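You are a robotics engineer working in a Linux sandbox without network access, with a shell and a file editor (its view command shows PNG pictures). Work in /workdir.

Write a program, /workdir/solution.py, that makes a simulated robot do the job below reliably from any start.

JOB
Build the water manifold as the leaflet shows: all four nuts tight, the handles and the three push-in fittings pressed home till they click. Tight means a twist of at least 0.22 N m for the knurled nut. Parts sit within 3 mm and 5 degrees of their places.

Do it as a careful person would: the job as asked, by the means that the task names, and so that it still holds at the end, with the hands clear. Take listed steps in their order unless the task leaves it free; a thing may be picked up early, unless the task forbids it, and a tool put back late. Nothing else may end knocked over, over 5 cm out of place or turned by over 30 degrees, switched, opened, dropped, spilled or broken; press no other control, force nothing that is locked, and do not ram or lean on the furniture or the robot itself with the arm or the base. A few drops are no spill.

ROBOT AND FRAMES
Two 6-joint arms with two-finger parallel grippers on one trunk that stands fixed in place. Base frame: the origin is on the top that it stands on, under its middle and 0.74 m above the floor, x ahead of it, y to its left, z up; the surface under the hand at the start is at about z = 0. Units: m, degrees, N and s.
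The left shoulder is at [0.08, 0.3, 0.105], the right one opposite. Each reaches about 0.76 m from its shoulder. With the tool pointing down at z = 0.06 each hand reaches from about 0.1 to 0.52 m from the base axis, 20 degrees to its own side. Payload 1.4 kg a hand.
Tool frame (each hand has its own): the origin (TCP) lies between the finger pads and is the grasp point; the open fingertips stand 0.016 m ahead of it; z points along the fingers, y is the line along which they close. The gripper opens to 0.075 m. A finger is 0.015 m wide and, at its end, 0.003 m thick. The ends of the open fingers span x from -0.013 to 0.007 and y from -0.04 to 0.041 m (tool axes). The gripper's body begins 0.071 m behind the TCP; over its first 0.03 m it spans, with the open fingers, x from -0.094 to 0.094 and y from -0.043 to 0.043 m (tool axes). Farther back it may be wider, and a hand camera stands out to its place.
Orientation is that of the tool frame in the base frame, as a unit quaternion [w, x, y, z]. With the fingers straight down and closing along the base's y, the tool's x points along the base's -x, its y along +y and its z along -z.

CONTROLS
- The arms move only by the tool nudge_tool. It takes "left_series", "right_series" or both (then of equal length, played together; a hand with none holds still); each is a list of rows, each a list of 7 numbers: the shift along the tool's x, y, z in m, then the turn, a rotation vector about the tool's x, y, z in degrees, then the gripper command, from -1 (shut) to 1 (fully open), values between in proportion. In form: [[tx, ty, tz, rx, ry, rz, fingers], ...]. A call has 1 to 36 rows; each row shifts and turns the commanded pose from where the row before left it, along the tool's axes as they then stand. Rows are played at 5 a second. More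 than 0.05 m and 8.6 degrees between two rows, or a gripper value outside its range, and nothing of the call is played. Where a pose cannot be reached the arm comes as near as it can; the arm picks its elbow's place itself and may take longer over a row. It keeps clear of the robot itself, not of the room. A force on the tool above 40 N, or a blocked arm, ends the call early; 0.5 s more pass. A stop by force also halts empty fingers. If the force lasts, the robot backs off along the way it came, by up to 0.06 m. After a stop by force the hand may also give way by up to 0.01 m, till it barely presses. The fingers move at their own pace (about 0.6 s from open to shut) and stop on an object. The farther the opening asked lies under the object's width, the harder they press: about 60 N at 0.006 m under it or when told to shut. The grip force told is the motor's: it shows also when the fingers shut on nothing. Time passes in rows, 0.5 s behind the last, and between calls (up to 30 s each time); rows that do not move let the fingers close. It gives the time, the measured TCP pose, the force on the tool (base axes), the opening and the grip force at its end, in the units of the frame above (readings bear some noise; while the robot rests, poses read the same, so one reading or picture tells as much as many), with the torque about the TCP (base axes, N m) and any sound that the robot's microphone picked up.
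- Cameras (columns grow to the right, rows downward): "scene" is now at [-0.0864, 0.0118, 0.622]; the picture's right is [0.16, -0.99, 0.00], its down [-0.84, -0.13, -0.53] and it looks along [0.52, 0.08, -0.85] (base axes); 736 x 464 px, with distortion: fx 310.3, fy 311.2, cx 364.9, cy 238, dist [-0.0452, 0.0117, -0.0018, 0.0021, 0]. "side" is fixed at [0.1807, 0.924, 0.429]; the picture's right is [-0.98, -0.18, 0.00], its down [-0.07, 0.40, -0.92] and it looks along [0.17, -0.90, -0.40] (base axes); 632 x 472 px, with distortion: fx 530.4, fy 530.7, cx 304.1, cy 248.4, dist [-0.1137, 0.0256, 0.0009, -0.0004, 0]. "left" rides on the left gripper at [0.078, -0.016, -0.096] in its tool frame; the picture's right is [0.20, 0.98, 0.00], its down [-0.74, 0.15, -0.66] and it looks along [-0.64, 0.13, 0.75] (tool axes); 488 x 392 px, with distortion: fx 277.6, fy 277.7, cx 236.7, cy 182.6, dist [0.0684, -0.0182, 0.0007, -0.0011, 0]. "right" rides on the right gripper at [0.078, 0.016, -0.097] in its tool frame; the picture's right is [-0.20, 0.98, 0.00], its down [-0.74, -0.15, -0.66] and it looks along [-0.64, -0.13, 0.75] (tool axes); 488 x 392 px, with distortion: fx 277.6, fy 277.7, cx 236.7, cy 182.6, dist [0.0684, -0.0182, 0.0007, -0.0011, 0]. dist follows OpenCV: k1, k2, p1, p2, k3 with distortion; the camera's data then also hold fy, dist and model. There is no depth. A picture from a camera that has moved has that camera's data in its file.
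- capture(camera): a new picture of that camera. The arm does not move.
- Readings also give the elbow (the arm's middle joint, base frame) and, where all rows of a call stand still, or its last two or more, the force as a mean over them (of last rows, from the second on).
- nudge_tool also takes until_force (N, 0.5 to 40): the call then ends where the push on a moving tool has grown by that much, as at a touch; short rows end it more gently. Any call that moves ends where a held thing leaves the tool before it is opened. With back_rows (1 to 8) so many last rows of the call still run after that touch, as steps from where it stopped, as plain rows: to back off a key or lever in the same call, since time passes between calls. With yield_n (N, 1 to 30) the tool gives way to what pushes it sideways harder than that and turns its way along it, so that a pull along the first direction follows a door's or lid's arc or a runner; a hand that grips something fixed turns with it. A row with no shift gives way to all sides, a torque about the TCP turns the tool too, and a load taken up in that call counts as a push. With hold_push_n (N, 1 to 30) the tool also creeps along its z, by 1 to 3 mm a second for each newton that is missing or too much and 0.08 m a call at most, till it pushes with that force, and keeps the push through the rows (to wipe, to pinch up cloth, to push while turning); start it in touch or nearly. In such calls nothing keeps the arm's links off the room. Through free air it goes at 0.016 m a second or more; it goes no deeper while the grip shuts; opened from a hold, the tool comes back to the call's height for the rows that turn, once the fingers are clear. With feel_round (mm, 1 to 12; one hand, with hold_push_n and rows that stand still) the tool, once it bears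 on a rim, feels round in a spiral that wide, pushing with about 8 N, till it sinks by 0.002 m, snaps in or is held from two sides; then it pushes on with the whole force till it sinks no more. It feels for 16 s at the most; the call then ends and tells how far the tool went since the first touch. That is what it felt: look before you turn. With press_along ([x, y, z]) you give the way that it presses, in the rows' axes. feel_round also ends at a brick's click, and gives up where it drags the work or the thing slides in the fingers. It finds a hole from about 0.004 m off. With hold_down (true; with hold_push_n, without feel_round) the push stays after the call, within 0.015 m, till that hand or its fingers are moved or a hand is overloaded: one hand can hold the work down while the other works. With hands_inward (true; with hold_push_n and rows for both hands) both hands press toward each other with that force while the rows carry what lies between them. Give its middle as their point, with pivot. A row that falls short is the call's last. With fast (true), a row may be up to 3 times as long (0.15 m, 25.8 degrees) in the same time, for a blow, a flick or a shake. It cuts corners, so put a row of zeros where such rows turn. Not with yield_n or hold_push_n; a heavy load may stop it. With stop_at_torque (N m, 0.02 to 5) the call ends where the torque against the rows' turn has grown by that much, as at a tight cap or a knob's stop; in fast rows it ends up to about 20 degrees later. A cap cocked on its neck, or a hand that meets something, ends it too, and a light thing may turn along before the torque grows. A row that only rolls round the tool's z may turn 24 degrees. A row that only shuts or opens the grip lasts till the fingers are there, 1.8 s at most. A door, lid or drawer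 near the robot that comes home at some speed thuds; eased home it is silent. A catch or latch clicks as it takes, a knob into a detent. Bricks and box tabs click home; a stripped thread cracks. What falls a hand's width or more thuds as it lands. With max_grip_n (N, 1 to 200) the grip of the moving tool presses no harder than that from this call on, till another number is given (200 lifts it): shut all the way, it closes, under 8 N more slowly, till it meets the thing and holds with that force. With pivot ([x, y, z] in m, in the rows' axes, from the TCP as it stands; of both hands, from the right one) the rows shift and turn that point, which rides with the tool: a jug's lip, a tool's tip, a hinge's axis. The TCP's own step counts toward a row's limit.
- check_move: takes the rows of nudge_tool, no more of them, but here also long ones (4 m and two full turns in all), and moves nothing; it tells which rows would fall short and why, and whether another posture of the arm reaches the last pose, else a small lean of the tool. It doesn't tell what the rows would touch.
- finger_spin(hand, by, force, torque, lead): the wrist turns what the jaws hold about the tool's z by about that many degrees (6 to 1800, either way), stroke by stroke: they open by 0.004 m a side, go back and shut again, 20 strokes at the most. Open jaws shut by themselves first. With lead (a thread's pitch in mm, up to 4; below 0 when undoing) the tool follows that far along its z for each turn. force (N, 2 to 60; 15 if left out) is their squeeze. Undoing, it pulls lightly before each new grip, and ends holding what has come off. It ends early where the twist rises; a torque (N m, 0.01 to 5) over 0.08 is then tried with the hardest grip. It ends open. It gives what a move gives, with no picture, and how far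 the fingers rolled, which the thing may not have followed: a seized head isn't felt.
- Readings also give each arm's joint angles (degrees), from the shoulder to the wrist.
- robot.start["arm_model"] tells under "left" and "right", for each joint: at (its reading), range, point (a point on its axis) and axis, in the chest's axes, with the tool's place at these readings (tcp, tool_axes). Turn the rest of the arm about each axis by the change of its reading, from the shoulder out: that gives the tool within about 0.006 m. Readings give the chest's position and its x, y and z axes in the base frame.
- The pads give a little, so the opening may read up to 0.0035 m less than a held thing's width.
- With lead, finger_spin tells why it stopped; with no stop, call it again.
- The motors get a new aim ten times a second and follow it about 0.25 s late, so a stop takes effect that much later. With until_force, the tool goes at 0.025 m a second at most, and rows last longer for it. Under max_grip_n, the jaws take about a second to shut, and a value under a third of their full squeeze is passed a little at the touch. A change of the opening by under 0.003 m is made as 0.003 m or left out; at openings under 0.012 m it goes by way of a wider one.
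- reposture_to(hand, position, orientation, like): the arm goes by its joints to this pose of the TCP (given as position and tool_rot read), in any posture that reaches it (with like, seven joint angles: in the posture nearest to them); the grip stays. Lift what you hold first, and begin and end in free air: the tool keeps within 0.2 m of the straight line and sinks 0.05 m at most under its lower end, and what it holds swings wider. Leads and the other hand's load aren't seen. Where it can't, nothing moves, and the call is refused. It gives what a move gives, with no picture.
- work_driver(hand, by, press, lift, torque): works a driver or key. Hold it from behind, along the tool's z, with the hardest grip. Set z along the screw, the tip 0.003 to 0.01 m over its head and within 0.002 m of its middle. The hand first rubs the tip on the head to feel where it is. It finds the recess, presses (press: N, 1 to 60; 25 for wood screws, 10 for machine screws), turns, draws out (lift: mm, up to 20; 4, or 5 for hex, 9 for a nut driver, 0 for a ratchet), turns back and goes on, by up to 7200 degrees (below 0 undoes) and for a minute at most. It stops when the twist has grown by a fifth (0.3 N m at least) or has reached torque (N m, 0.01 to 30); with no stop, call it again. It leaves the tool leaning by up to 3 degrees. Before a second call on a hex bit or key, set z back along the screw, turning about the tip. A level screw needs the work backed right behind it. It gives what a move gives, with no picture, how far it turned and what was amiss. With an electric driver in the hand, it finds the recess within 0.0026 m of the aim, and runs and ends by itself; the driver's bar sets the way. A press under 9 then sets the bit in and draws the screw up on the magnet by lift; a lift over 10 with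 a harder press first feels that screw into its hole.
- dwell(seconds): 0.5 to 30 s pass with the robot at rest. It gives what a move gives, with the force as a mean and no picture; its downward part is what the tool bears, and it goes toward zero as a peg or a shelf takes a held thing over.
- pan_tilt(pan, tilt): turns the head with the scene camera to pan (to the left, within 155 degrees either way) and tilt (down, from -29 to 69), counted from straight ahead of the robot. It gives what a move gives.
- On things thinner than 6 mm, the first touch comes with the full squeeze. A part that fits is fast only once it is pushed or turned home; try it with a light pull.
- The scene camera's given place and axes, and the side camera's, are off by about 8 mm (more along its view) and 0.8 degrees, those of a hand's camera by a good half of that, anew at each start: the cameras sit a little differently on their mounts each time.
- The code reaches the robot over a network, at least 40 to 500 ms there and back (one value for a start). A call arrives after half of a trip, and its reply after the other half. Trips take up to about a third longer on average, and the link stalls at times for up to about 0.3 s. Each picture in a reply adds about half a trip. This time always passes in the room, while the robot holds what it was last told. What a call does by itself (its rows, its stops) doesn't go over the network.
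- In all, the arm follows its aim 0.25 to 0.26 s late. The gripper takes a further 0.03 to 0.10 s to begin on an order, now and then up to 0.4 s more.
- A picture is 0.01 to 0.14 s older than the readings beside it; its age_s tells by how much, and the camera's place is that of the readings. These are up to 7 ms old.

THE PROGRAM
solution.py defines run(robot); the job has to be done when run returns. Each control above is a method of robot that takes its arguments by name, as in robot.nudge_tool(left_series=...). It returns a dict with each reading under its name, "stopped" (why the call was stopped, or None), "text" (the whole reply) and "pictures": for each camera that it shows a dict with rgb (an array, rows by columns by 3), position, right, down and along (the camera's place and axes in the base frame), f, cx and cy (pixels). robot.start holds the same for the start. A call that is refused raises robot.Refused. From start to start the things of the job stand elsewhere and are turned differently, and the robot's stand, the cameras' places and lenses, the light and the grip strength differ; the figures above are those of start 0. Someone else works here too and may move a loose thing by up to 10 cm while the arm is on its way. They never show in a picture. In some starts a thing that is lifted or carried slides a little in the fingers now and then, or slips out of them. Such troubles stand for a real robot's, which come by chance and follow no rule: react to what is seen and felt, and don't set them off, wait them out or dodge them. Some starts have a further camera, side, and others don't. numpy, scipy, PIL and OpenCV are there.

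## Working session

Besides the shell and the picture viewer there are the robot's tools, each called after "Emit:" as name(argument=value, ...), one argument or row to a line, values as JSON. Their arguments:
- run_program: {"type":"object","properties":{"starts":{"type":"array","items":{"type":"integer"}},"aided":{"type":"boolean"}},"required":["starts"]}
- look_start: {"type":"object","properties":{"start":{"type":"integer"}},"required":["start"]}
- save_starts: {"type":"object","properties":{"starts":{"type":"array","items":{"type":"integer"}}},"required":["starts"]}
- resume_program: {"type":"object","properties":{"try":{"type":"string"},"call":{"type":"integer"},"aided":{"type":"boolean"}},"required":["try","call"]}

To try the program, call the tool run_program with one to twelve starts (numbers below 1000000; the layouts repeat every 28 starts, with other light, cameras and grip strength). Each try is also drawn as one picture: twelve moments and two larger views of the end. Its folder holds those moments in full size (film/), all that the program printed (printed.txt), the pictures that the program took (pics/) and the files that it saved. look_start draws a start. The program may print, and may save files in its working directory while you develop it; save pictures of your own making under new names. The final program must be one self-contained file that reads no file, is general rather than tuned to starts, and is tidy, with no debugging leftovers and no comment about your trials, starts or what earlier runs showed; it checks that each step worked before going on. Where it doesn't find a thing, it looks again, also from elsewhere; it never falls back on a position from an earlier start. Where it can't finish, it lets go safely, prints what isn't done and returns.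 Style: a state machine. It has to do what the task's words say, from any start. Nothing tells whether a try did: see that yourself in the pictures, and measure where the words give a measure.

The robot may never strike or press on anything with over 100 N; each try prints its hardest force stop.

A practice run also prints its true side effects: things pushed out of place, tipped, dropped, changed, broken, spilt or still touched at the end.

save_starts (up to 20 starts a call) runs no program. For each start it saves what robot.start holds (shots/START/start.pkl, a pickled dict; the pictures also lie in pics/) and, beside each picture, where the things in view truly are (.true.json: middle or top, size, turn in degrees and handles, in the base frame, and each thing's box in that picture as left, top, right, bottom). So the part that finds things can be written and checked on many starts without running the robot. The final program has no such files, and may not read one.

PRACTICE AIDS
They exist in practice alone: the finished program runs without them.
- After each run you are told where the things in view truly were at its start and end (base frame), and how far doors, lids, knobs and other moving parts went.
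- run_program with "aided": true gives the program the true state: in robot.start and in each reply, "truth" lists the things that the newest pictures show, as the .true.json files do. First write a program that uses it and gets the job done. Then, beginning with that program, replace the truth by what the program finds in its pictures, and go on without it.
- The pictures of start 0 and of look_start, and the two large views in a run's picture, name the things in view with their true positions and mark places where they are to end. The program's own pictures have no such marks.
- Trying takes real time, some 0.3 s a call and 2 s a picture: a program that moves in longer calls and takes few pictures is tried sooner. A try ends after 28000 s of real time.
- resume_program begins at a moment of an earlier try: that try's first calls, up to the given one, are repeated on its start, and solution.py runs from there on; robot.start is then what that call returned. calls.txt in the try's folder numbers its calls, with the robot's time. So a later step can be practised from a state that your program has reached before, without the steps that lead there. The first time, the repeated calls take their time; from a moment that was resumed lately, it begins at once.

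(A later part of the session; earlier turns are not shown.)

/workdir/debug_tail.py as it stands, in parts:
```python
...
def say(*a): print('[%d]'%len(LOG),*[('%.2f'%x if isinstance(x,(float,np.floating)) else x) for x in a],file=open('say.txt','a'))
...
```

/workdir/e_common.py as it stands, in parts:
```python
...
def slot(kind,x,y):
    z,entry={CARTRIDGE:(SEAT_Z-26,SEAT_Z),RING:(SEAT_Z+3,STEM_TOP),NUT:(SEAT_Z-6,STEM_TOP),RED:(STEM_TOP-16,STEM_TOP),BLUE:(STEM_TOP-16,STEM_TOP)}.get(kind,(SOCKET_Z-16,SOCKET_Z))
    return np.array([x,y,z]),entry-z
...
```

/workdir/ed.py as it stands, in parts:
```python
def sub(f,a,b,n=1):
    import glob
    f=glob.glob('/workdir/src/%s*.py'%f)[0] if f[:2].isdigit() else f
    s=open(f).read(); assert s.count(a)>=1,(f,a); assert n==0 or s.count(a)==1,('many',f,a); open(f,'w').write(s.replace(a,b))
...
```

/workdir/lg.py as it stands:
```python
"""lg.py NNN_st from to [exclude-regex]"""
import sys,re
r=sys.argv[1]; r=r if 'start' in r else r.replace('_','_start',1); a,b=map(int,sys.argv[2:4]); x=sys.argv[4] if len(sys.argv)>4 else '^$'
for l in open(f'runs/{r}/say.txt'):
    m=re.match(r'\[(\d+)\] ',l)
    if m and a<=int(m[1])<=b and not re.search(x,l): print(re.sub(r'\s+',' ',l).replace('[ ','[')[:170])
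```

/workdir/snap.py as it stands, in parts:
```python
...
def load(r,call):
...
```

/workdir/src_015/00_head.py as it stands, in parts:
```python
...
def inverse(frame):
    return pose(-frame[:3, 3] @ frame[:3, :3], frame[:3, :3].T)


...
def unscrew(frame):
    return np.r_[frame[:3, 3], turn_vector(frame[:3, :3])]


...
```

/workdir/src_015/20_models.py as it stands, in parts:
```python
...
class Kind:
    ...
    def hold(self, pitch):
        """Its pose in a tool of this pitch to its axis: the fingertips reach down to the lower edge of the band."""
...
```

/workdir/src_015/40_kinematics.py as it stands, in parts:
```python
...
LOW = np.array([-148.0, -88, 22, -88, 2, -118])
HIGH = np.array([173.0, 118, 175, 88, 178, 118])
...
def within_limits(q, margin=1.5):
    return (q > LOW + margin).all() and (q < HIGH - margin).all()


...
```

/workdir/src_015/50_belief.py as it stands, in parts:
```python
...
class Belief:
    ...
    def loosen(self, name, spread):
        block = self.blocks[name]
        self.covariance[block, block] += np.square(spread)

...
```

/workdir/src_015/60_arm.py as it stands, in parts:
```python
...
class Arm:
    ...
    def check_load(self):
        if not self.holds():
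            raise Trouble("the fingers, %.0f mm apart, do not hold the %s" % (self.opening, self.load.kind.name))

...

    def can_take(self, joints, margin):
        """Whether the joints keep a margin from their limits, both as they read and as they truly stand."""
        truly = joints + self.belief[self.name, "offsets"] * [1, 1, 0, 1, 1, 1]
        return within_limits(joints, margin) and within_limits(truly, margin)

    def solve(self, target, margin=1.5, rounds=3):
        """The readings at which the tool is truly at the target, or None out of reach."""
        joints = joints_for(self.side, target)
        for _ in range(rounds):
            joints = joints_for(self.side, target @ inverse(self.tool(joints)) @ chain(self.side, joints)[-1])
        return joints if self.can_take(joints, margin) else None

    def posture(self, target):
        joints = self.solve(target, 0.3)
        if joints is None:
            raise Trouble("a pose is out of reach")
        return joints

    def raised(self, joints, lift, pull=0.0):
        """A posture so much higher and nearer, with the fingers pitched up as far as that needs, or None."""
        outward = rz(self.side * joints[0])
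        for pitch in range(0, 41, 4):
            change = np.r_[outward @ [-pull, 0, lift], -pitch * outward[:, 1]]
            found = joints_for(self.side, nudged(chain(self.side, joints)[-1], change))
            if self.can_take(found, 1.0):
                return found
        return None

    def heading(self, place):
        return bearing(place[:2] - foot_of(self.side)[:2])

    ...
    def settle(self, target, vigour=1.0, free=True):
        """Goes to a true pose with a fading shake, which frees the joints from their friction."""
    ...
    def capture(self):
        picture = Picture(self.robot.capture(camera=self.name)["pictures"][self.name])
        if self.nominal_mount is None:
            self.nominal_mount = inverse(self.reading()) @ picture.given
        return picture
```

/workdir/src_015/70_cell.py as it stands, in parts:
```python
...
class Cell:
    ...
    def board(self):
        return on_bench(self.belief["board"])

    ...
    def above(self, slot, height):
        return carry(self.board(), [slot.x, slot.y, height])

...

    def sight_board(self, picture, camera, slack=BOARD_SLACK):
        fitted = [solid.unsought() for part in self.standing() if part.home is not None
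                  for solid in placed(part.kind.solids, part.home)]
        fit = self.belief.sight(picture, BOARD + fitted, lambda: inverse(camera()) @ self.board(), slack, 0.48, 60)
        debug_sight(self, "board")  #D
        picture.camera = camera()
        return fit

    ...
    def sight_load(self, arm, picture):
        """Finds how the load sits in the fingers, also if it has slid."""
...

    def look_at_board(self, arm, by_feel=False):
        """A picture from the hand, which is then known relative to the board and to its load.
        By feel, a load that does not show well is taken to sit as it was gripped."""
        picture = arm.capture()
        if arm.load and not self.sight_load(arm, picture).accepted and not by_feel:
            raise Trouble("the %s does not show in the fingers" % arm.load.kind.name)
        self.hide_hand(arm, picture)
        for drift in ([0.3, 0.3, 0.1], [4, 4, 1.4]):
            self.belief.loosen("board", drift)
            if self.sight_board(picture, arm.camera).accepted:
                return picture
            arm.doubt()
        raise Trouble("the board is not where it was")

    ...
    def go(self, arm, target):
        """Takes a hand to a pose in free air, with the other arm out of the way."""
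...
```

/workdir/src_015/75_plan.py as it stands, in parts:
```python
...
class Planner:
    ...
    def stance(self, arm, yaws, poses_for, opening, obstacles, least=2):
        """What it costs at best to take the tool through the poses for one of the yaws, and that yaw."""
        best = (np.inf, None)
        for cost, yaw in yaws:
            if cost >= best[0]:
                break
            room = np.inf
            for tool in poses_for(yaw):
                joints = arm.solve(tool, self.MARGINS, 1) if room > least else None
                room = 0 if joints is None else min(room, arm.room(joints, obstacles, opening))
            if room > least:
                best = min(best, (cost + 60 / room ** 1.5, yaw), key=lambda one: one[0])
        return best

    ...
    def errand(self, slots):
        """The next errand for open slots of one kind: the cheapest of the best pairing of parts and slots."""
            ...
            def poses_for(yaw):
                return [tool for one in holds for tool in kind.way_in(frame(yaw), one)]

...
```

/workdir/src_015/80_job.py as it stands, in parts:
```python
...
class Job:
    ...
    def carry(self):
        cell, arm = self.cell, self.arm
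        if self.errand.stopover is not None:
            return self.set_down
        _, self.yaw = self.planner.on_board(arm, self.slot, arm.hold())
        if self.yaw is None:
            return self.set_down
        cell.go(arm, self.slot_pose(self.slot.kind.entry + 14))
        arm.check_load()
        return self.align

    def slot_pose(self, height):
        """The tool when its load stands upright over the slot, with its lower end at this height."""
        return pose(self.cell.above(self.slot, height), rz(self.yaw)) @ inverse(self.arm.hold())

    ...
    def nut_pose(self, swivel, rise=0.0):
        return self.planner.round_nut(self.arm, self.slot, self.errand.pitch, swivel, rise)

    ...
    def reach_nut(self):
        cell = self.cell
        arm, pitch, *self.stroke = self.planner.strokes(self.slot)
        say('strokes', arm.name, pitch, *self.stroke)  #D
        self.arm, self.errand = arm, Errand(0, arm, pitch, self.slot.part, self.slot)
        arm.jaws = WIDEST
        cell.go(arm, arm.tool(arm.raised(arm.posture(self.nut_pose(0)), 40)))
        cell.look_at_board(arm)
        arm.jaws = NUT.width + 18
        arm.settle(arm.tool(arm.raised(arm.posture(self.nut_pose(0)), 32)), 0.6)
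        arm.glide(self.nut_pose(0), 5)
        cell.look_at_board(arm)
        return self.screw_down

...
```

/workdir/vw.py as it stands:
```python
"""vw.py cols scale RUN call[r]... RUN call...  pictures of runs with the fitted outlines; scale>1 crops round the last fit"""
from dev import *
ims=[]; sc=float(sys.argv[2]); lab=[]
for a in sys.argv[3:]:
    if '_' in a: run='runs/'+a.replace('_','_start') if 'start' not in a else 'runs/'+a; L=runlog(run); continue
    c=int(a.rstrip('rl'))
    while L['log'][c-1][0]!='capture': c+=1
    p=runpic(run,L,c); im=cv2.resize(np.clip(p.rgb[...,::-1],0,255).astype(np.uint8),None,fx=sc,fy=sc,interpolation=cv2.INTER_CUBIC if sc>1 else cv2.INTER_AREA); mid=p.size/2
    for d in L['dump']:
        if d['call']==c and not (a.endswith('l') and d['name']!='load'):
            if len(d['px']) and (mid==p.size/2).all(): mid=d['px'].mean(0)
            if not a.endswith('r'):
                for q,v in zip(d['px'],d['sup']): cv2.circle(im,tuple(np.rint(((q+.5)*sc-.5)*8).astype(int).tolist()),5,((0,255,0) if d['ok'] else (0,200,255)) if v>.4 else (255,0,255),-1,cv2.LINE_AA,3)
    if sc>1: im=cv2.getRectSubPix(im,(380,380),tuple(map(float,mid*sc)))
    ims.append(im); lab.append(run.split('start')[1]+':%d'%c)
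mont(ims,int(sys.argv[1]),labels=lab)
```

```bash
cd /workdir; python3 vw.py 3 1 016_24 556 014_35 239 016_35 202; python3 lg.py 016_24 552 566 'wide|truth' | cut -c1-160; cat src/40_kinematics.py
```

```text
[552] STATE carry left nut (hot pipe, left) t 1551.60 
[554] STATE align left nut (hot pipe, left) t 1564.40 
[556] see load ok 0.81 n246 vis1.00 m0 [0.3 0.1 0.3 -0.2 0.4 0.4] 
[556] see board ok 0.49 n158 vis0.19 m2 [-1.1 0. 0.1 0.1 -0.2 0.1] 
[556] align [-0.9 0.6] hold [-1.1 0.1 1.1 -0.6 -0.2 0.1] 
[558] see load ok 0.80 n243 vis1.00 m0 [0.1 -0. -0.1 0. 0.1 0.1] 
[558] see board ok 0.48 n157 vis0.19 m10 [1.5 0.6 0.2 -0. 0.2 -0.1] 
[558] align [-1.1 1.6] hold [-1.1 0.1 1.1 -0.7 -0.2 0.1] 
[560] see load ok 0.79 n240 vis1.00 m0 [-0.1 0. -0. -0. -0.1 -0.1] 
[560] see board ok 0.51 n159 vis0.18 m1 [-0.3 -0.1 -0. 0. 0. 0.1] 
[560] align [1.3 0.3] hold [-1.1 0.1 1.1 -0.5 -0.2 0.1] 
[562] see load ok 0.77 n235 vis1.00 m0 [0.1 -0. 0. 0. 0. 0.1] 
[562] see board ok 0.48 n155 vis0.19 m1 [0.3 0.1 0. 0. 0. -0. ] 
[562] align [-0.8 0.2] hold [-1.1 0.1 1.1 -0.6 -0.2 0.1] 
[562] STATE insert left nut (hot pipe, left) t 1576.40 
[563] down 115 low [354.5 -59.1 109.1] tilt [0.6 -0.7] lag [0.3 0.1 -5.4 0.7 0.6 0.1] F [3.1, -3.2, 0.9] T [0.05, 0.03, 0.01] open 38.40 55.90 
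[564] down 77 low [354.5 -58.8 79.8] tilt [0.1 -0.2] lag [0.1 0.8 2.4 0.2 0.1 0.1] F [3.0, -4.9, 4.0] T [0.17, 0.17, -0.01] open 38.40 55.90 
[564] STATE release left nut (hot pipe, left) t 1583.00 
# ---------------------------------------------------------------------------- the robot's build

SIDES = {"left": -1, "right": 1}
LOW = np.array([-148.0, -88, 22, -88, 2, -118])
HIGH = np.array([173.0, 118, 175, 88, 178, 118])
SHOULDER, UPPER_ARM, FOREARM, FOREARM_BEND, WRIST = 20.0, 264.0, 252.2, 13.76, 74.0
TOOL = np.array([44.0, 0, 166.3])
WIDEST = 75.0


def foot_of(side):
    return np.array([60.0, -300 * side, 105])


def chain(side, q):
    """The frames at the first five joints, and the tool's."""
    steps = (pose(foot_of(side), rz(side * q[0])), pose([SHOULDER, 0, 0], ry(q[1])), pose(UPPER_ARM * UP, ry(q[2])),
             pose(ry(-FOREARM_BEND) @ UP * FOREARM, ry(q[3])),
             pose(WRIST * UP, rx(side * (q[4] - 90)) @ rz(side * q[5])), pose(TOOL))
    return list(itertools.accumulate(steps, np.matmul))


def joints_for(side, tool):
    """The joint angles that give a pose of the tool; beyond its length the arm comes out straight."""
    wrist = carry(tool, -TOOL) - foot_of(side)
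    axes = rz(-bearing(wrist)) @ tool[:3, :3]
    pitch = bearing([axes[2, 2], axes[0, 2]]) % 360
    axes = ry(-pitch) @ axes
    sway = bearing([axes[2, 2], -axes[1, 2]])
    roll = bearing((rx(-sway) @ axes)[:, 0])
    out, _, up = [norm(wrist[:2]) - SHOULDER, 0, wrist[2]] - WRIST * ry(pitch)[:, 2]
    cosine = max(-1, min(1, (out * out + up * up - UPPER_ARM ** 2 - FOREARM ** 2) / (2 * UPPER_ARM * FOREARM)))
    bend = np.arccos(cosine)
    lift = bearing([up, out]) - bearing([UPPER_ARM + FOREARM * cosine, FOREARM * np.sin(bend)])
    elbow = np.degrees(bend) + FOREARM_BEND
    return np.array([side * bearing(wrist), lift, elbow, pitch - lift - elbow, 90 + side * sway, side * roll])


def levers(side, q):
    """How far the tool goes along x, y and z for a degree of each joint."""
    return np.array([chain(side, q + 0.01 * unit)[-1][:3, 3] - chain(side, q)[-1][:3, 3] for unit in np.eye(6)]).T / 0.01


def within_limits(q, margin=1.5):
    return (q > LOW + margin).all() and (q < HIGH - margin).all()


def weight_torques(side, frames):
    """About what the arm's weight asks of each joint, in N m."""
    at = [frame[:3, 3] for frame in frames]
    masses = np.array([1.3, 0.9, 0.45, 0.85])
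    middles = np.array([(at[1] + at[2]) / 2, (at[2] + at[3]) / 2, (at[3] + at[4]) / 2, carry(frames[4], [6, 0, 54])])
    axes = [frames[1][:3, 1]] * 3 + [side * frames[3][:3, 0]]
    torques = np.zeros(6)
    for joint, axis in enumerate(axes, 1):
        lever = masses[joint - 1:] @ (middles[joint - 1:] - at[joint])
        torques[joint] = 0.00981 * (lever[0] * axis[1] - lever[1] * axis[0])
    return torques


def facing(yaw, pitch, roll=0.0):
    """Tool axes: fingers down, then raised by the pitch to point toward the yaw."""
    return rz(yaw) @ ry(180 - pitch) @ rz(roll)


FINGER_EDGES = (
    np.array([[4.6, -25.2, -72.2], [5.9, -23.7, -49.3], [6.5, -7.6, -12.7], [7.3, -2.2, 13.0], [5.2, -0.5, 15.0],
              [-6.2, 0, 13.0], [-49.6, -2.5, -35.1]]),
    np.array([[-49.4, 1.8, -35.3], [-11.4, -0.6, 7.4], [4.4, -0.3, 16.5], [6.2, 2.2, 14.8], [6.1, 7.2, -12.4],
              [8.8, 25.0, -60.4]]))


def finger_edges(side, opening):
    edges = [edge + [0, sign * opening / 2, 0] for edge, sign in zip(FINGER_EDGES, (-1, 1))]
    return [Ridge((edge * [1, side, 1])[::side], "dark") for edge in edges]


def hand_solids(opening):
    """The pieces of the hand that its own camera sees, in the tool's frame."""
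    tip = [[7, 0, 15], [-7, 0, 14], [7, 3, 14], [6.5, 8, -13], [6.5, 0, -13], [-31, 0, -13], [-28, 8, -13]]
    root = tip[3:] + [[-72, 0, -60], [-72, 25, -60], [6, 25, -49], [6, 25, -72], [6, 0, -72]]
    pieces = [(np.array(piece) + [0, opening / 2, 0]) * [1, sign, 1] for piece in (tip, root) for sign in (-1, 1)]
    return [Solid(piece, coarse=piece) for piece in pieces] + [block([-94, -62, -100], [0, 62, -66])]


def hand_balls():
    """Balls (x, y, z, radius) that fill the shut right hand, and the way each goes as it opens."""
    balls = []
    for z in (14, 6, -3, -13, -24, -37, -50, -62):
        radius = np.interp(-z, [-14, 13, 50], [2, 4, 12])
        back = np.interp(-z, [-14, 35, 60], [-10, -50, -94])
        for x in np.linspace(7 - radius, back + radius, int(2 - back // 14)):
            balls += [(x, sign * radius, z, radius, sign) for sign in (-1, 1)]
    balls += [(x, y, -88, 18, 0) for x in (-78, -44, -10) for y in (-28, 0, 28)]
    balls += [(-44, 0, z, 36, 0) for z in (-120, -155, -185)]
    balls += [(87, 19, -109, 17, 0)] + [(x, x / 5, -116, 14, 0) for x in (10, 35, 60)]
    balls = np.array(balls, float)
    return balls[:, :4], np.outer(balls[:, 4], [0, 0.5, 0, 0])


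HAND_BALLS, HAND_SPREAD = hand_balls()


def carry_balls(frame, balls):
    return np.c_[carry(frame, balls[:, :3]), balls[:, 3]]


def limb_balls(frames):
    at = [frame[:3, 3] for frame in frames[1:5]]
    middles = np.r_[np.linspace(at[0], at[1], 5)[1:], np.linspace(at[1], at[2], 6)[1:], [at[3]]]
    return np.r_[np.c_[middles, np.full(len(middles), 42)], [[*carry(frames[3], [-45, 0, WRIST]), 40]]]


def ball_gap(balls, solids):
    return float((gaps(balls[:, :3], solids) - balls[:, 3]).min())


def line_gap(balls, start, end):
    way = end - start
    along = np.clip((balls[:, :3] - start) @ way / (way @ way), 0, 1)
    return float((norm(balls[:, :3] - start - np.outer(along, way), axis=1) - balls[:, 3]).min())


# The robot's fixed parts, with the berth that its controller keeps from them.
BASE = [rod(51, 0, 150), block([-46, -114, 0], [46, 114, 50])]
MAST = [rod(58, 0, 62), rod(40, 62, 108), rod(26, 0, 480).at(pose([6, 0, 80], ry(-20)))]
PARKED = np.array([-90.0, -2, 89, 79, 90, 0])
ZEROED = np.array([0.0, 25, 76, 79, 90, 0])     # in this posture the tool's place reads true
```

View /workdir/v/a.jpg

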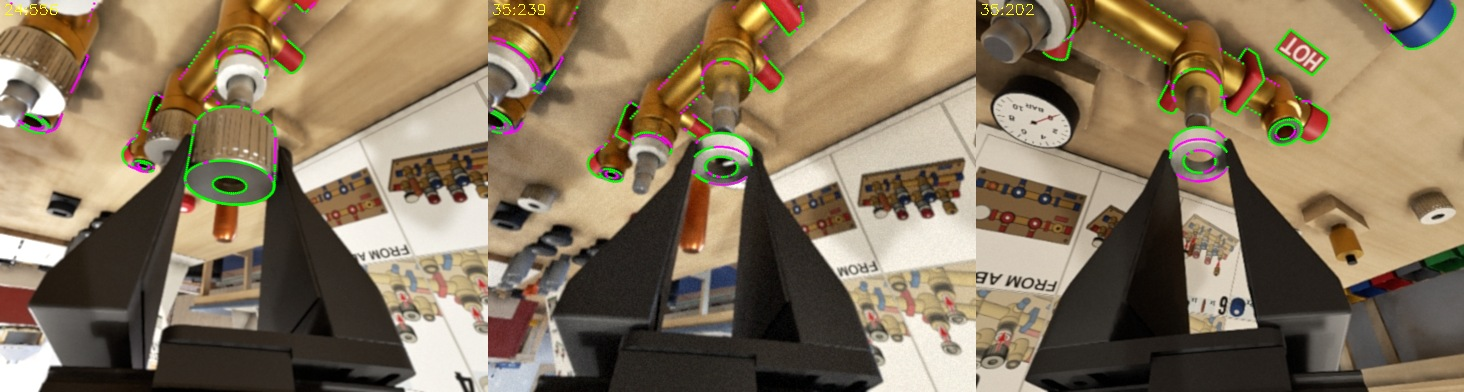

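```bash
cd /workdir; cat > t.py <<'E'
from ed import *
# leeway instead of within_limits
sub('40','''def within_limits(q, margin=1.5):
    return (q > LOW + margin).all() and (q < HIGH - margin).all()


''','')
sub('60','''    def can_take(self, joints, margin):
        """Whether the joints keep a margin from their limits, both as they read and as they truly stand."""
        truly = joints + self.belief[self.name, "offsets"] * [1, 1, 0, 1, 1, 1]
        return within_limits(joints, margin) and within_limits(truly, margin)
''','''    def leeway(self, joints, margin):
        """How much more than a margin the joints keep from their limits, as they read and as they truly stand."""
        both = np.array([joints, joints + self.belief[self.name, "offsets"] * [1, 1, 0, 1, 1, 1]])
        return (np.minimum(both - LOW, HIGH - both) - margin).min()
''')
sub('60','return joints if self.can_take(joints, margin) else None','return joints if self.leeway(joints, margin) > 0 else None')
sub('60','if self.can_take(found, 1.0):','if self.leeway(found, 1.0) > 0:')
sub('75','''            room = np.inf
            for tool in poses_for(yaw):
                joints = arm.solve(tool, self.MARGINS, 1) if room > least else None
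                room = 0 if joints is None else min(room, arm.room(joints, obstacles, opening))
            if room > least:
                best = min(best, (cost + 60 / room ** 1.5, yaw), key=lambda one: one[0])
''','''            room, leeway = np.inf, 3.0
            for tool in poses_for(yaw):
                joints = arm.solve(tool, self.MARGINS, 1)
                room = 0 if joints is None else min(room, arm.room(joints, obstacles, opening))
                if room <= least:
                    break
                leeway = min(leeway, arm.leeway(joints, self.MARGINS))
            else:
                best = min(best, (cost + 60 / room ** 1.5 + (3 - leeway) / 2, yaw), key=lambda one: one[0])
''')
sub('70','''    def sight_board(self, picture, camera, slack=BOARD_SLACK):''','''    def sight_board(self, picture, camera, slack=BOARD_SLACK, least=0.48):''')
sub('70','self.board(), slack, 0.48, 60)','self.board(), slack, least, 60)')
sub('70','''    def look_at_board(self, arm, by_feel=False):
        """A picture from the hand, which is then known relative to the board and to its load.
        By feel, a load that does not show well is taken to sit as it was gripped."""''','''    def look_at_board(self, arm, by_feel=False):
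        """A picture from the hand, which is then known relative to the board and to its load.
        By feel, a faint view of the board will do, and a load that does not show is taken to sit as it was gripped."""''')
sub('70','''        for drift in ([0.3, 0.3, 0.1], [4, 4, 1.4]):
            self.belief.loosen("board", drift)
            if self.sight_board(picture, arm.camera).accepted:''','''        for drift, least in (([0.3, 0.3, 0.1], 0.33 if by_feel else 0.42), ([4, 4, 1.4], 0.48)):
            self.belief.loosen("board", drift)
            if self.sight_board(picture, arm.camera, least=least).accepted:''')
sub('70','the board is not where it was','the board does not show where it is expected')
sub('80','''        cell.go(arm, self.slot_pose(self.slot.kind.entry + 14))
        arm.check_load()
        return self.align
''','''        cell.go(arm, arm.above(self.slot_pose(self.slot.kind.entry + 14), 18))
        arm.check_load()
        cell.sight_load(arm, arm.capture())
        say('  carried', unscrew(arm.hold() @ inverse(self.slot.kind.hold(self.errand.pitch))))  #D
        return self.align
''')
sub('80','cell.go(arm, arm.tool(arm.raised(arm.posture(self.nut_pose(0)), 40)))','cell.go(arm, arm.above(self.nut_pose(0), 40))')
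sub('80','arm.settle(arm.tool(arm.raised(arm.posture(self.nut_pose(0)), 32)), 0.6)','arm.settle(arm.above(self.nut_pose(0), 32), 0.6)')
sub('60','''    def heading(self, place):''','''    def above(self, target, lift):
        """A pose in reach that is so much higher than the target, or else the target itself."""
        joints = self.raised(self.posture(target), lift)
        return target if joints is None else self.tool(joints)

    def heading(self, place):''')
E
python3 t.py; grep -n "within_limits\|can_take" src/*.py *.py | head; cat src/00_head.py src/10_vision.py
```

```text
e4.py:21:                while last < min(len(qs), first + 28) and within_limits(qs[last], 2): last += 1
sol_014.py:749:def within_limits(q, margin=1.5):
sol_014.py:1008:        return joints if within_limits(joints, margin) else None
sol_014.py:1022:            if within_limits(found, 1.0):
sol_015.py:757:def within_limits(q, margin=1.5):
sol_015.py:1021:    def can_take(self, joints, margin):
sol_015.py:1024:        return within_limits(joints, margin) and within_limits(truly, margin)
sol_015.py:1031:        return joints if self.can_take(joints, margin) else None
sol_015.py:1045:            if self.can_take(found, 1.0):
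solution.py:757:def within_limits(q, margin=1.5):
"""Builds the water manifold: cartridges, packing rings, nuts, handles, push-in fittings.

Lengths are in millimetres and angles in degrees; a pose is a 4 x 4 matrix in the base frame.
"""
import itertools
from dataclasses import dataclass, replace

import cv2
import numpy as np
from scipy.optimize import linear_sum_assignment
from scipy.spatial import ConvexHull
from scipy.spatial.transform import Rotation

# ---------------------------------------------------------------------------- poses

UP = np.array([0.0, 0.0, 1.0])
norm = np.linalg.norm


def rx(angle):
    c, s = np.cos(np.radians(angle)), np.sin(np.radians(angle))
    return np.array([[1, 0, 0], [0, c, -s], [0, s, c]])


def ry(angle):
    c, s = np.cos(np.radians(angle)), np.sin(np.radians(angle))
    return np.array([[c, 0, s], [0, 1, 0], [-s, 0, c]])


def rz(angle):
    c, s = np.cos(np.radians(angle)), np.sin(np.radians(angle))
    return np.array([[c, -s, 0], [s, c, 0], [0, 0, 1]])


def turn(vector):
    return cv2.Rodrigues(np.radians(np.asarray(vector, float)))[0]


def turn_vector(matrix):
    return np.degrees(Rotation.from_matrix(matrix).as_rotvec())


def pose(place=(0, 0, 0), axes=None):
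    result = np.eye(4)
    result[:3, 3] = place
    if axes is not None:
        result[:3, :3] = axes
    return result


def inverse(frame):
    return pose(-frame[:3, 3] @ frame[:3, :3], frame[:3, :3].T)


def carry(frame, points):
    return np.asarray(points) @ frame[:3, :3].T + frame[:3, 3]


def screw(six):
    return pose(six[:3], turn(six[3:]))


def unscrew(frame):
    return np.r_[frame[:3, 3], turn_vector(frame[:3, :3])]


def shifted(frame, shift):
    return pose(frame[:3, 3] + shift, frame[:3, :3])


def nudged(frame, six):
    """The frame shifted and turned about its own origin, along the base axes."""
    return pose(frame[:3, 3] + six[:3], turn(six[3:]) @ frame[:3, :3])


def difference(frame, other):
    """What nudges the other frame onto the first."""
    return np.r_[frame[:3, 3] - other[:3, 3], turn_vector(frame[:3, :3] @ other[:3, :3].T)]


def bearing(vector):
    return float(np.degrees(np.arctan2(vector[1], vector[0])))


def angle_between(a, b):
    return float(np.degrees(np.arctan2(norm(np.cross(a, b)), np.dot(a, b))))


def ramp(value, low, high):
    return np.clip((value - low) / (high - low), 0, 1)


# ---------------------------------------------------------------------------- pictures

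BENCH_COLOUR = np.array([0.16, -0.28, 5.0])


def log_colour(rgb):
    """Red against green, blue against green, and lightness, all as logarithms."""
    logs = np.log(np.maximum(rgb, 0) + 6)
    return logs[..., 0] - logs[..., 1], logs[..., 2] - logs[..., 1], logs.mean(-1)


def balanced(rgb):
    """The picture with its colour cast and brightness taken out, judged by the wooden bench."""
    colours = np.stack(log_colour(rgb[::4, ::4].astype(float)), -1).reshape(-1, 3)
    bench = BENCH_COLOUR
    for width in (0.15, 0.1, 0.07, 0.05, 0.05):
        weight = np.exp(-0.5 * (norm(colours[:, :2] - bench[:2], axis=1) / width) ** 2) * ramp(colours[:, 2], 3.6, 4.2)
        weight *= ramp(colours[:, 0] - colours[:, 1], 0.12, 0.22)
        bench = (weight @ colours + 20 * BENCH_COLOUR) / (weight.sum() + 20)
    a, b, light = BENCH_COLOUR - bench
    return (rgb * np.exp(light + np.array([a, 0, b]) - (a + b) / 3)).astype(np.float32)


def likeness(look, rgb):
    """How well colours pass for a material, from 0 to 1."""
    if look.startswith("not "):
        return 1 - likeness(look[4:], rgb)
    a, b, light = log_colour(rgb)
    if look == "light":
        return light / 6
    if look == "red":
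        return ramp(np.minimum(a, a + b), 0.25, 0.7)
    if look == "blue":
        return ramp(b - a, 0.2, 0.65)
    if look == "brass":
        return ramp(-b, 0.45, 0.85) * ramp(a, 0.9, 0.7)
    if look == "copper":
        return ramp(a, 0.55, 0.8) * ramp(-b, 0.35, 0.8)
    if look == "grey":
        return ramp(a - b, 0.4, 0.22) * ramp(b - a, 0.5, 0.3)
    if look == "wood":
        return ramp(a - b, 0.24, 0.36) * ramp(a - b, 1.0, 0.7) * ramp(np.abs(a + b + 0.1), 0.3, 0.18)
    return ramp(light, 4.3, 3.6)


def contrast(look, inside, outside):
    """How well two colours pass for the inside and the outside of a material's outline."""
    if look == "any":
        return np.ones(inside.shape[:-1])
    if look.startswith("not "):
        return contrast(look[4:], outside, inside)
    if look == "dark":
        return ramp(log_colour(outside)[2] - log_colour(inside)[2], 0.03, 0.3)
    return ramp(likeness(look, inside) - likeness(look, outside), 0.1, 0.55)


class Picture:
    def __init__(self, data):
        self.rgb = balanced(np.asarray(data["rgb"]))
        self.size = np.array(self.rgb.shape[1::-1])
        self.focal = np.array([data["f"], data.get("fy", data["f"])], float)
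        self.centre = np.array([data["cx"], data["cy"]], float)
        self.dist = np.array(data.get("dist", np.zeros(5)), float)
        u, _, v = np.linalg.svd(np.array([data["right"], data["down"], data["along"]], float).T)
        self.given = pose(1000 * np.array(data["position"], float), u @ v)
        self.camera = self.given
        self.hidden = np.zeros(self.rgb.shape[:2], np.uint8)

    def project(self, points):
        """Pixels of points that are given in the camera's frame."""
        plane = points[..., :2] / np.maximum(points[..., 2:], 1.0)
        x, y = plane[..., 0], plane[..., 1]
        k1, k2, p1, p2, k3 = self.dist
        r = np.minimum(x * x + y * y, 3.0)
        gain = 1 + r * (k1 + r * (k2 + r * k3)) + 2 * np.clip(p1 * y + p2 * x, -0.02, 0.02)
        return np.stack([x * gain + p2 * r, y * gain + p1 * r], -1) * self.focal + self.centre

    def pixels(self, points):
        return self.project(carry(inverse(self.camera), points))

    def rays(self, pixels):
        plane = ((np.asarray(pixels, float) - self.centre) / self.focal).reshape(-1, 1, 2)
        plane = cv2.undistortPoints(plane, np.eye(3), self.dist).reshape(-1, 2)
        return np.c_[plane, np.ones(len(plane))] @ self.camera[:3, :3].T

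    def at_height(self, pixels, height):
        rays, eye = self.rays(pixels), self.camera[:3, 3]
        return eye + rays * ((height - eye[2]) / np.minimum(rays[:, 2:], -1e-3))

    def shows(self, pixels, border=2):
        inside = ((pixels >= border) & (pixels <= self.size - 1 - border)).all(-1)
        at = np.clip(np.rint(pixels), 0, self.size - 1).astype(int)
        return inside & (self.hidden[at[..., 1], at[..., 0]] == 0)

    def hide(self, solids, rim=2):
        """Leaves what the solids cover out of all further searching."""
        for solid in solids:
            hull = cv2.convexHull(np.rint(self.pixels(solid.points)).clip(-5000, 5000).astype(np.int32))
            cv2.fillConvexPoly(self.hidden, hull, 1)
            cv2.polylines(self.hidden, [hull], True, 1, 2 * rim)

    def colours(self, pixels):
        flat = pixels.reshape(-1, 2).astype(np.float32)
        padded = np.pad(flat, ((0, -len(flat) % 512 + 512), (0, 0))).reshape(-1, 512, 2)
        found = cv2.remap(self.rgb, padded, None, cv2.INTER_LINEAR, borderMode=cv2.BORDER_REPLICATE)
        return found.reshape(-1, 3)[:len(flat)].reshape(*pixels.shape[:-1], 3)


# ---------------------------------------------------------------------------- outline fitting

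class Solid:
    """A convex piece of a model. With a look its outline is sought; with planes it hides others."""
    PLANES = 14

    def __init__(self, points, look=None, coarse=None, planes=None):
        self.points, self.look, self.planes = np.asarray(points, float), look, planes
        if coarse is not None:
            planes = ConvexHull(coarse).equations
            planes = planes[np.unique(planes.round(4) + 0.0, axis=0, return_index=True)[1]]
            self.planes = np.resize(planes + [0, 0, 0, 0.3], (self.PLANES, 4))

    def at(self, frame):
        planes = None if self.planes is None else self.planes @ inverse(frame)
        return type(self)(carry(frame, self.points), self.look, planes=planes)

    def unsought(self):
        return Solid(self.points, planes=self.planes)

    @staticmethod
    def sides(flat):
        ring = cv2.convexHull(flat.astype(np.float32), returnPoints=False)[:, 0]
        return ring, np.roll(ring, -1)


class Ridge(Solid):
    """An open line of edges, listed clockwise round what it bounds as the camera sees it."""

    @staticmethod
    def sides(flat):
        return np.arange(len(flat) - 1), np.arange(1, len(flat))


def circle(radius, height, count=40):
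    around = np.arange(count) * 2 * np.pi / count
    return np.c_[radius * np.cos(around), radius * np.sin(around), np.full(count, float(height))]


def disc(radius, height, look):
    return Solid(circle(radius, height), look)


def turned(profile, look=None):
    """A convex body of revolution about z, from pairs of radius and height."""
    radius = max(r for r, _ in profile)
    wide = [z for r, z in profile if r > 0.92 * radius]
    coarse = np.r_[circle(radius, min(wide), 12), circle(radius, max(wide), 12)]
    return Solid(np.concatenate([circle(r, z) for r, z in profile]), look, coarse)


def rod(radius, low, high, look=None):
    return turned([(radius, low), (radius, high)], look)


def placed(solids, frame):
    return [solid.at(frame) for solid in solids]


def covered(points, eye, solids):
    """Which points the solids hide from the eye."""
    planes = np.array([solid.planes for solid in solids if solid.planes is not None], np.float32)
    if not len(planes) or not len(points):
        return np.zeros(len(points), bool)
    at_eye = planes[..., :3] @ eye.astype(np.float32) + planes[..., 3]
    slope = np.einsum("nk,spk->nsp", (points - eye).astype(np.float32), planes[..., :3], optimize=True)
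    crossing = -at_eye / np.where(slope == 0, np.float32(1e-9), slope)
    enter = np.where(slope < 0, crossing, 0).max(-1)
    leave = np.where(slope >= 0, crossing, 1).min(-1)
    return (np.maximum(enter, 0) < np.minimum(leave, 1)).any(-1)


def gaps(points, solids):
    """How far each point is from the nearest solid, at the least."""
    planes = np.array([solid.planes for solid in solids if solid.planes is not None], np.float32).reshape(-1, 4)
    beyond = planes[:, :3] @ points.T.astype(np.float32) + planes[:, 3:]
    return beyond.reshape(-1, Solid.PLANES, len(points)).max(1).min(0, initial=1e3)


class Outline:
    """Points along the visible outlines of solids, and the picture's edges near them."""
    STEP = 0.5
    CANDIDATES = 4

    def __init__(self, picture, solids, view, spacing=3.0):
        """The view takes the solids' frame into the camera's."""
        self.picture = picture
        self.looks = [solid.look for solid in solids]
        parts = [(np.zeros((0, 3)), np.zeros((0, 2)), np.zeros(0, int))]
        for number, solid in enumerate(solids):
            traced = self.trace(solid, view, spacing) if solid.look else None
            if traced:
                parts.append((*traced, np.full(len(traced[0]), number)))
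        points, normals, owners = (np.concatenate(column) for column in zip(*parts))
        pixels = picture.project(carry(view, points))
        keep = picture.shows(pixels, 3)
        keep[keep] = ~covered(points[keep], inverse(view)[:3, 3], solids)
        self.visible = keep.sum() / max(len(keep), 1)
        self.points, self.normals, self.owners, self.pixels = points[keep], normals[keep], owners[keep], pixels[keep]
        self.offsets = self.strengths = np.zeros((len(self.points), self.CANDIDATES))

    def trace(self, solid, view, spacing):
        seen = carry(view, solid.points)
        if seen[:, 2].min() < 15:
            return None
        flat = seen[:, :2] / seen[:, 2:] * self.picture.focal
        if (flat.min(0) > 0.6 * self.picture.size).any() or (flat.max(0) < -0.6 * self.picture.size).any():
            return None
        ring, following = solid.sides(flat)
        lengths = norm(flat[following] - flat[ring], axis=1) + 1e-9
        ends = np.cumsum(lengths)
        count = int(np.clip(ends[-1] / spacing, 12, 160))
        along = (np.arange(count) + 0.5) * ends[-1] / count
        side = np.searchsorted(ends, along)
        way = solid.points[following[side]] - solid.points[ring[side]]
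        points = solid.points[following[side]] - way * ((ends[side] - along) / lengths[side])[:, None]
        step = 0.05 * way / (norm(way, axis=1, keepdims=True) + 1e-9)
        tangent = self.picture.project(carry(view, points + step)) - self.picture.project(carry(view, points - step))
        tangent /= norm(tangent, axis=1, keepdims=True) + 1e-12
        return points, np.c_[tangent[:, 1], -tangent[:, 0]]

    def search(self, reach):
        """Lists for each point the best edges of the right look within reach (pixels) across the outline."""
        if not len(self.points):
            return self
        across = np.arange(-reach - 2.5, reach + 2.51, self.STEP)
        tangents = self.normals[:, ::-1] * [1, -1]
        line = self.pixels[:, None] + across[:, None] * self.normals[:, None]
        profile = sum(self.picture.colours(line + k * tangents[:, None]) for k in (-1, 0, 1)) / 3
        slope = norm(profile[:, 5:-3] - profile[:, 3:-5], axis=-1)
        before, peak, after = slope[:, :-2], slope[:, 1:-1], slope[:, 2:]
        inside, outside = profile[:, 1:-9], profile[:, 9:-1]
        strength = ramp(peak / (20 + 0.5 * (inside + outside).mean(-1)), 0.03, 0.2)
        strength *= (peak > before) & (peak >= after) & self.picture.shows(line[:, 5:-5])
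        looks = np.array(self.looks, object)[self.owners]
        for look in set(looks):
            rows = looks == look
            strength[rows] *= np.max([contrast(one, inside[rows], outside[rows]) for one in look.split("|")], 0)
        offsets = across[5:-5] + self.STEP * np.clip(
            0.5 * (after - before) / np.maximum(2 * peak - before - after, 1e-6), -0.5, 0.5)
        best = np.argsort(-strength * (1 - 0.6 * np.abs(offsets) / (reach + 1)), axis=1)[:, :self.CANDIDATES]
        self.offsets, self.strengths = np.take_along_axis(offsets, best, 1), np.take_along_axis(strength, best, 1)
        return self

    def travel(self, view):
        """How far each point moves across the outline under another view."""
        return ((self.picture.project(carry(view, self.points)) - self.pixels) * self.normals).sum(1)

    def match(self, travel, sigma):
        """For each point the way to its edge, and how much that counts."""
        gap = self.offsets - travel[:, None]
        weight = self.strengths * np.exp(-0.5 * (gap / sigma) ** 2)
        total = weight.sum(1)
        return (weight * gap).sum(1) / (total + 1e-9), weight.max(1, initial=0) ** 2 / (total + 0.1)

    def support(self, travel=0.0, sigma=1.0):
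        gap = self.offsets - np.asarray(travel)[..., None]
        return (self.strengths * np.exp(-0.5 * (gap / sigma) ** 2)).max(-1, initial=0)

    def best_shift(self, reach):
        """The shift of the whole outline in the picture that puts the most of it on edges."""
        line = np.arange(-reach, reach + 0.1, 1.5)
        shifts = np.stack(np.meshgrid(line, line), -1).reshape(-1, 2)
        shifts = shifts[norm(shifts, axis=1) <= reach]
        score = self.support(shifts @ self.normals.T, 2.0).sum(1)
        return shifts[np.argmax(score * (1 - 0.15 * (norm(shifts, axis=1) / reach) ** 2))]


@dataclass
class Fit:
    values: np.ndarray
    information: np.ndarray
    covariance: np.ndarray
    share: float
    count: float
    outline: Outline


def first_guesses(prior, distance):
    """Starting points for fitting a pose, spread over the turns or the depth where these are too uncertain."""
    spreads, axes = np.linalg.eigh(prior[3:, 3:])
    steps = (prior[:, 3:] @ axes / np.sqrt(spreads))[:, spreads > 1.5 ** 2]
    if not steps.size and prior[2, 2] > (0.02 * distance) ** 2:
        return [prior[:, 2] / np.sqrt(prior[2, 2]) * count for count in (0, -1, 1, -2, 2, -3, 3)]
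    return [steps @ counts for counts in itertools.product((0, -1.4, 1.4), repeat=steps.shape[1])]


def fit_outline(picture, solids, view_of, prior, reach=0, start=None, spacing=3.0, noise=1.0):
    """Finds the values for which view_of(values) lays the solids on the picture's edges.

    The prior is the covariance of the values about zero; reach is how many pixels off they may be.
    """
    belief = np.linalg.inv(prior)
    values = np.zeros(len(prior)) if start is None else np.array(start, float)
    information = np.zeros_like(belief)
    stages = [(reach, None)] * bool(reach) + [(7, (3.0, 2.2, 1.6, 1.2)), (3, (1.2, 0.9, 0.7, 0.7))]
    for span, sigmas in stages:
        outline = Outline(picture, solids, view_of(values), spacing if sigmas else 1.5 * spacing).search(span)
        if len(outline.points) < 6:
            return Fit(values, 0 * belief, prior, 0.0, 0.0, outline)
        slopes = np.stack([outline.travel(view_of(values + 0.01 * unit)) for unit in np.eye(len(values))], 1) / 0.01
        if sigmas is None:
            wanted = outline.normals @ outline.best_shift(reach)
            weight = 4.0 / len(wanted)
            values = values + np.linalg.solve(weight * slopes.T @ slopes + belief, weight * slopes.T @ wanted)
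            continue
        for sigma in sigmas:
            gap, weight = outline.match(outline.travel(view_of(values)), sigma)
            weight = weight / (noise * sigma / 0.7) ** 2
            information = slopes.T @ (slopes * weight[:, None])
            values = values + np.linalg.solve(information + belief, slopes.T @ (weight * gap) - belief @ values)
    support = outline.support(outline.travel(view_of(values)))
    return Fit(values, information, np.linalg.inv(information + belief), support.mean(), support.sum(), outline)
```

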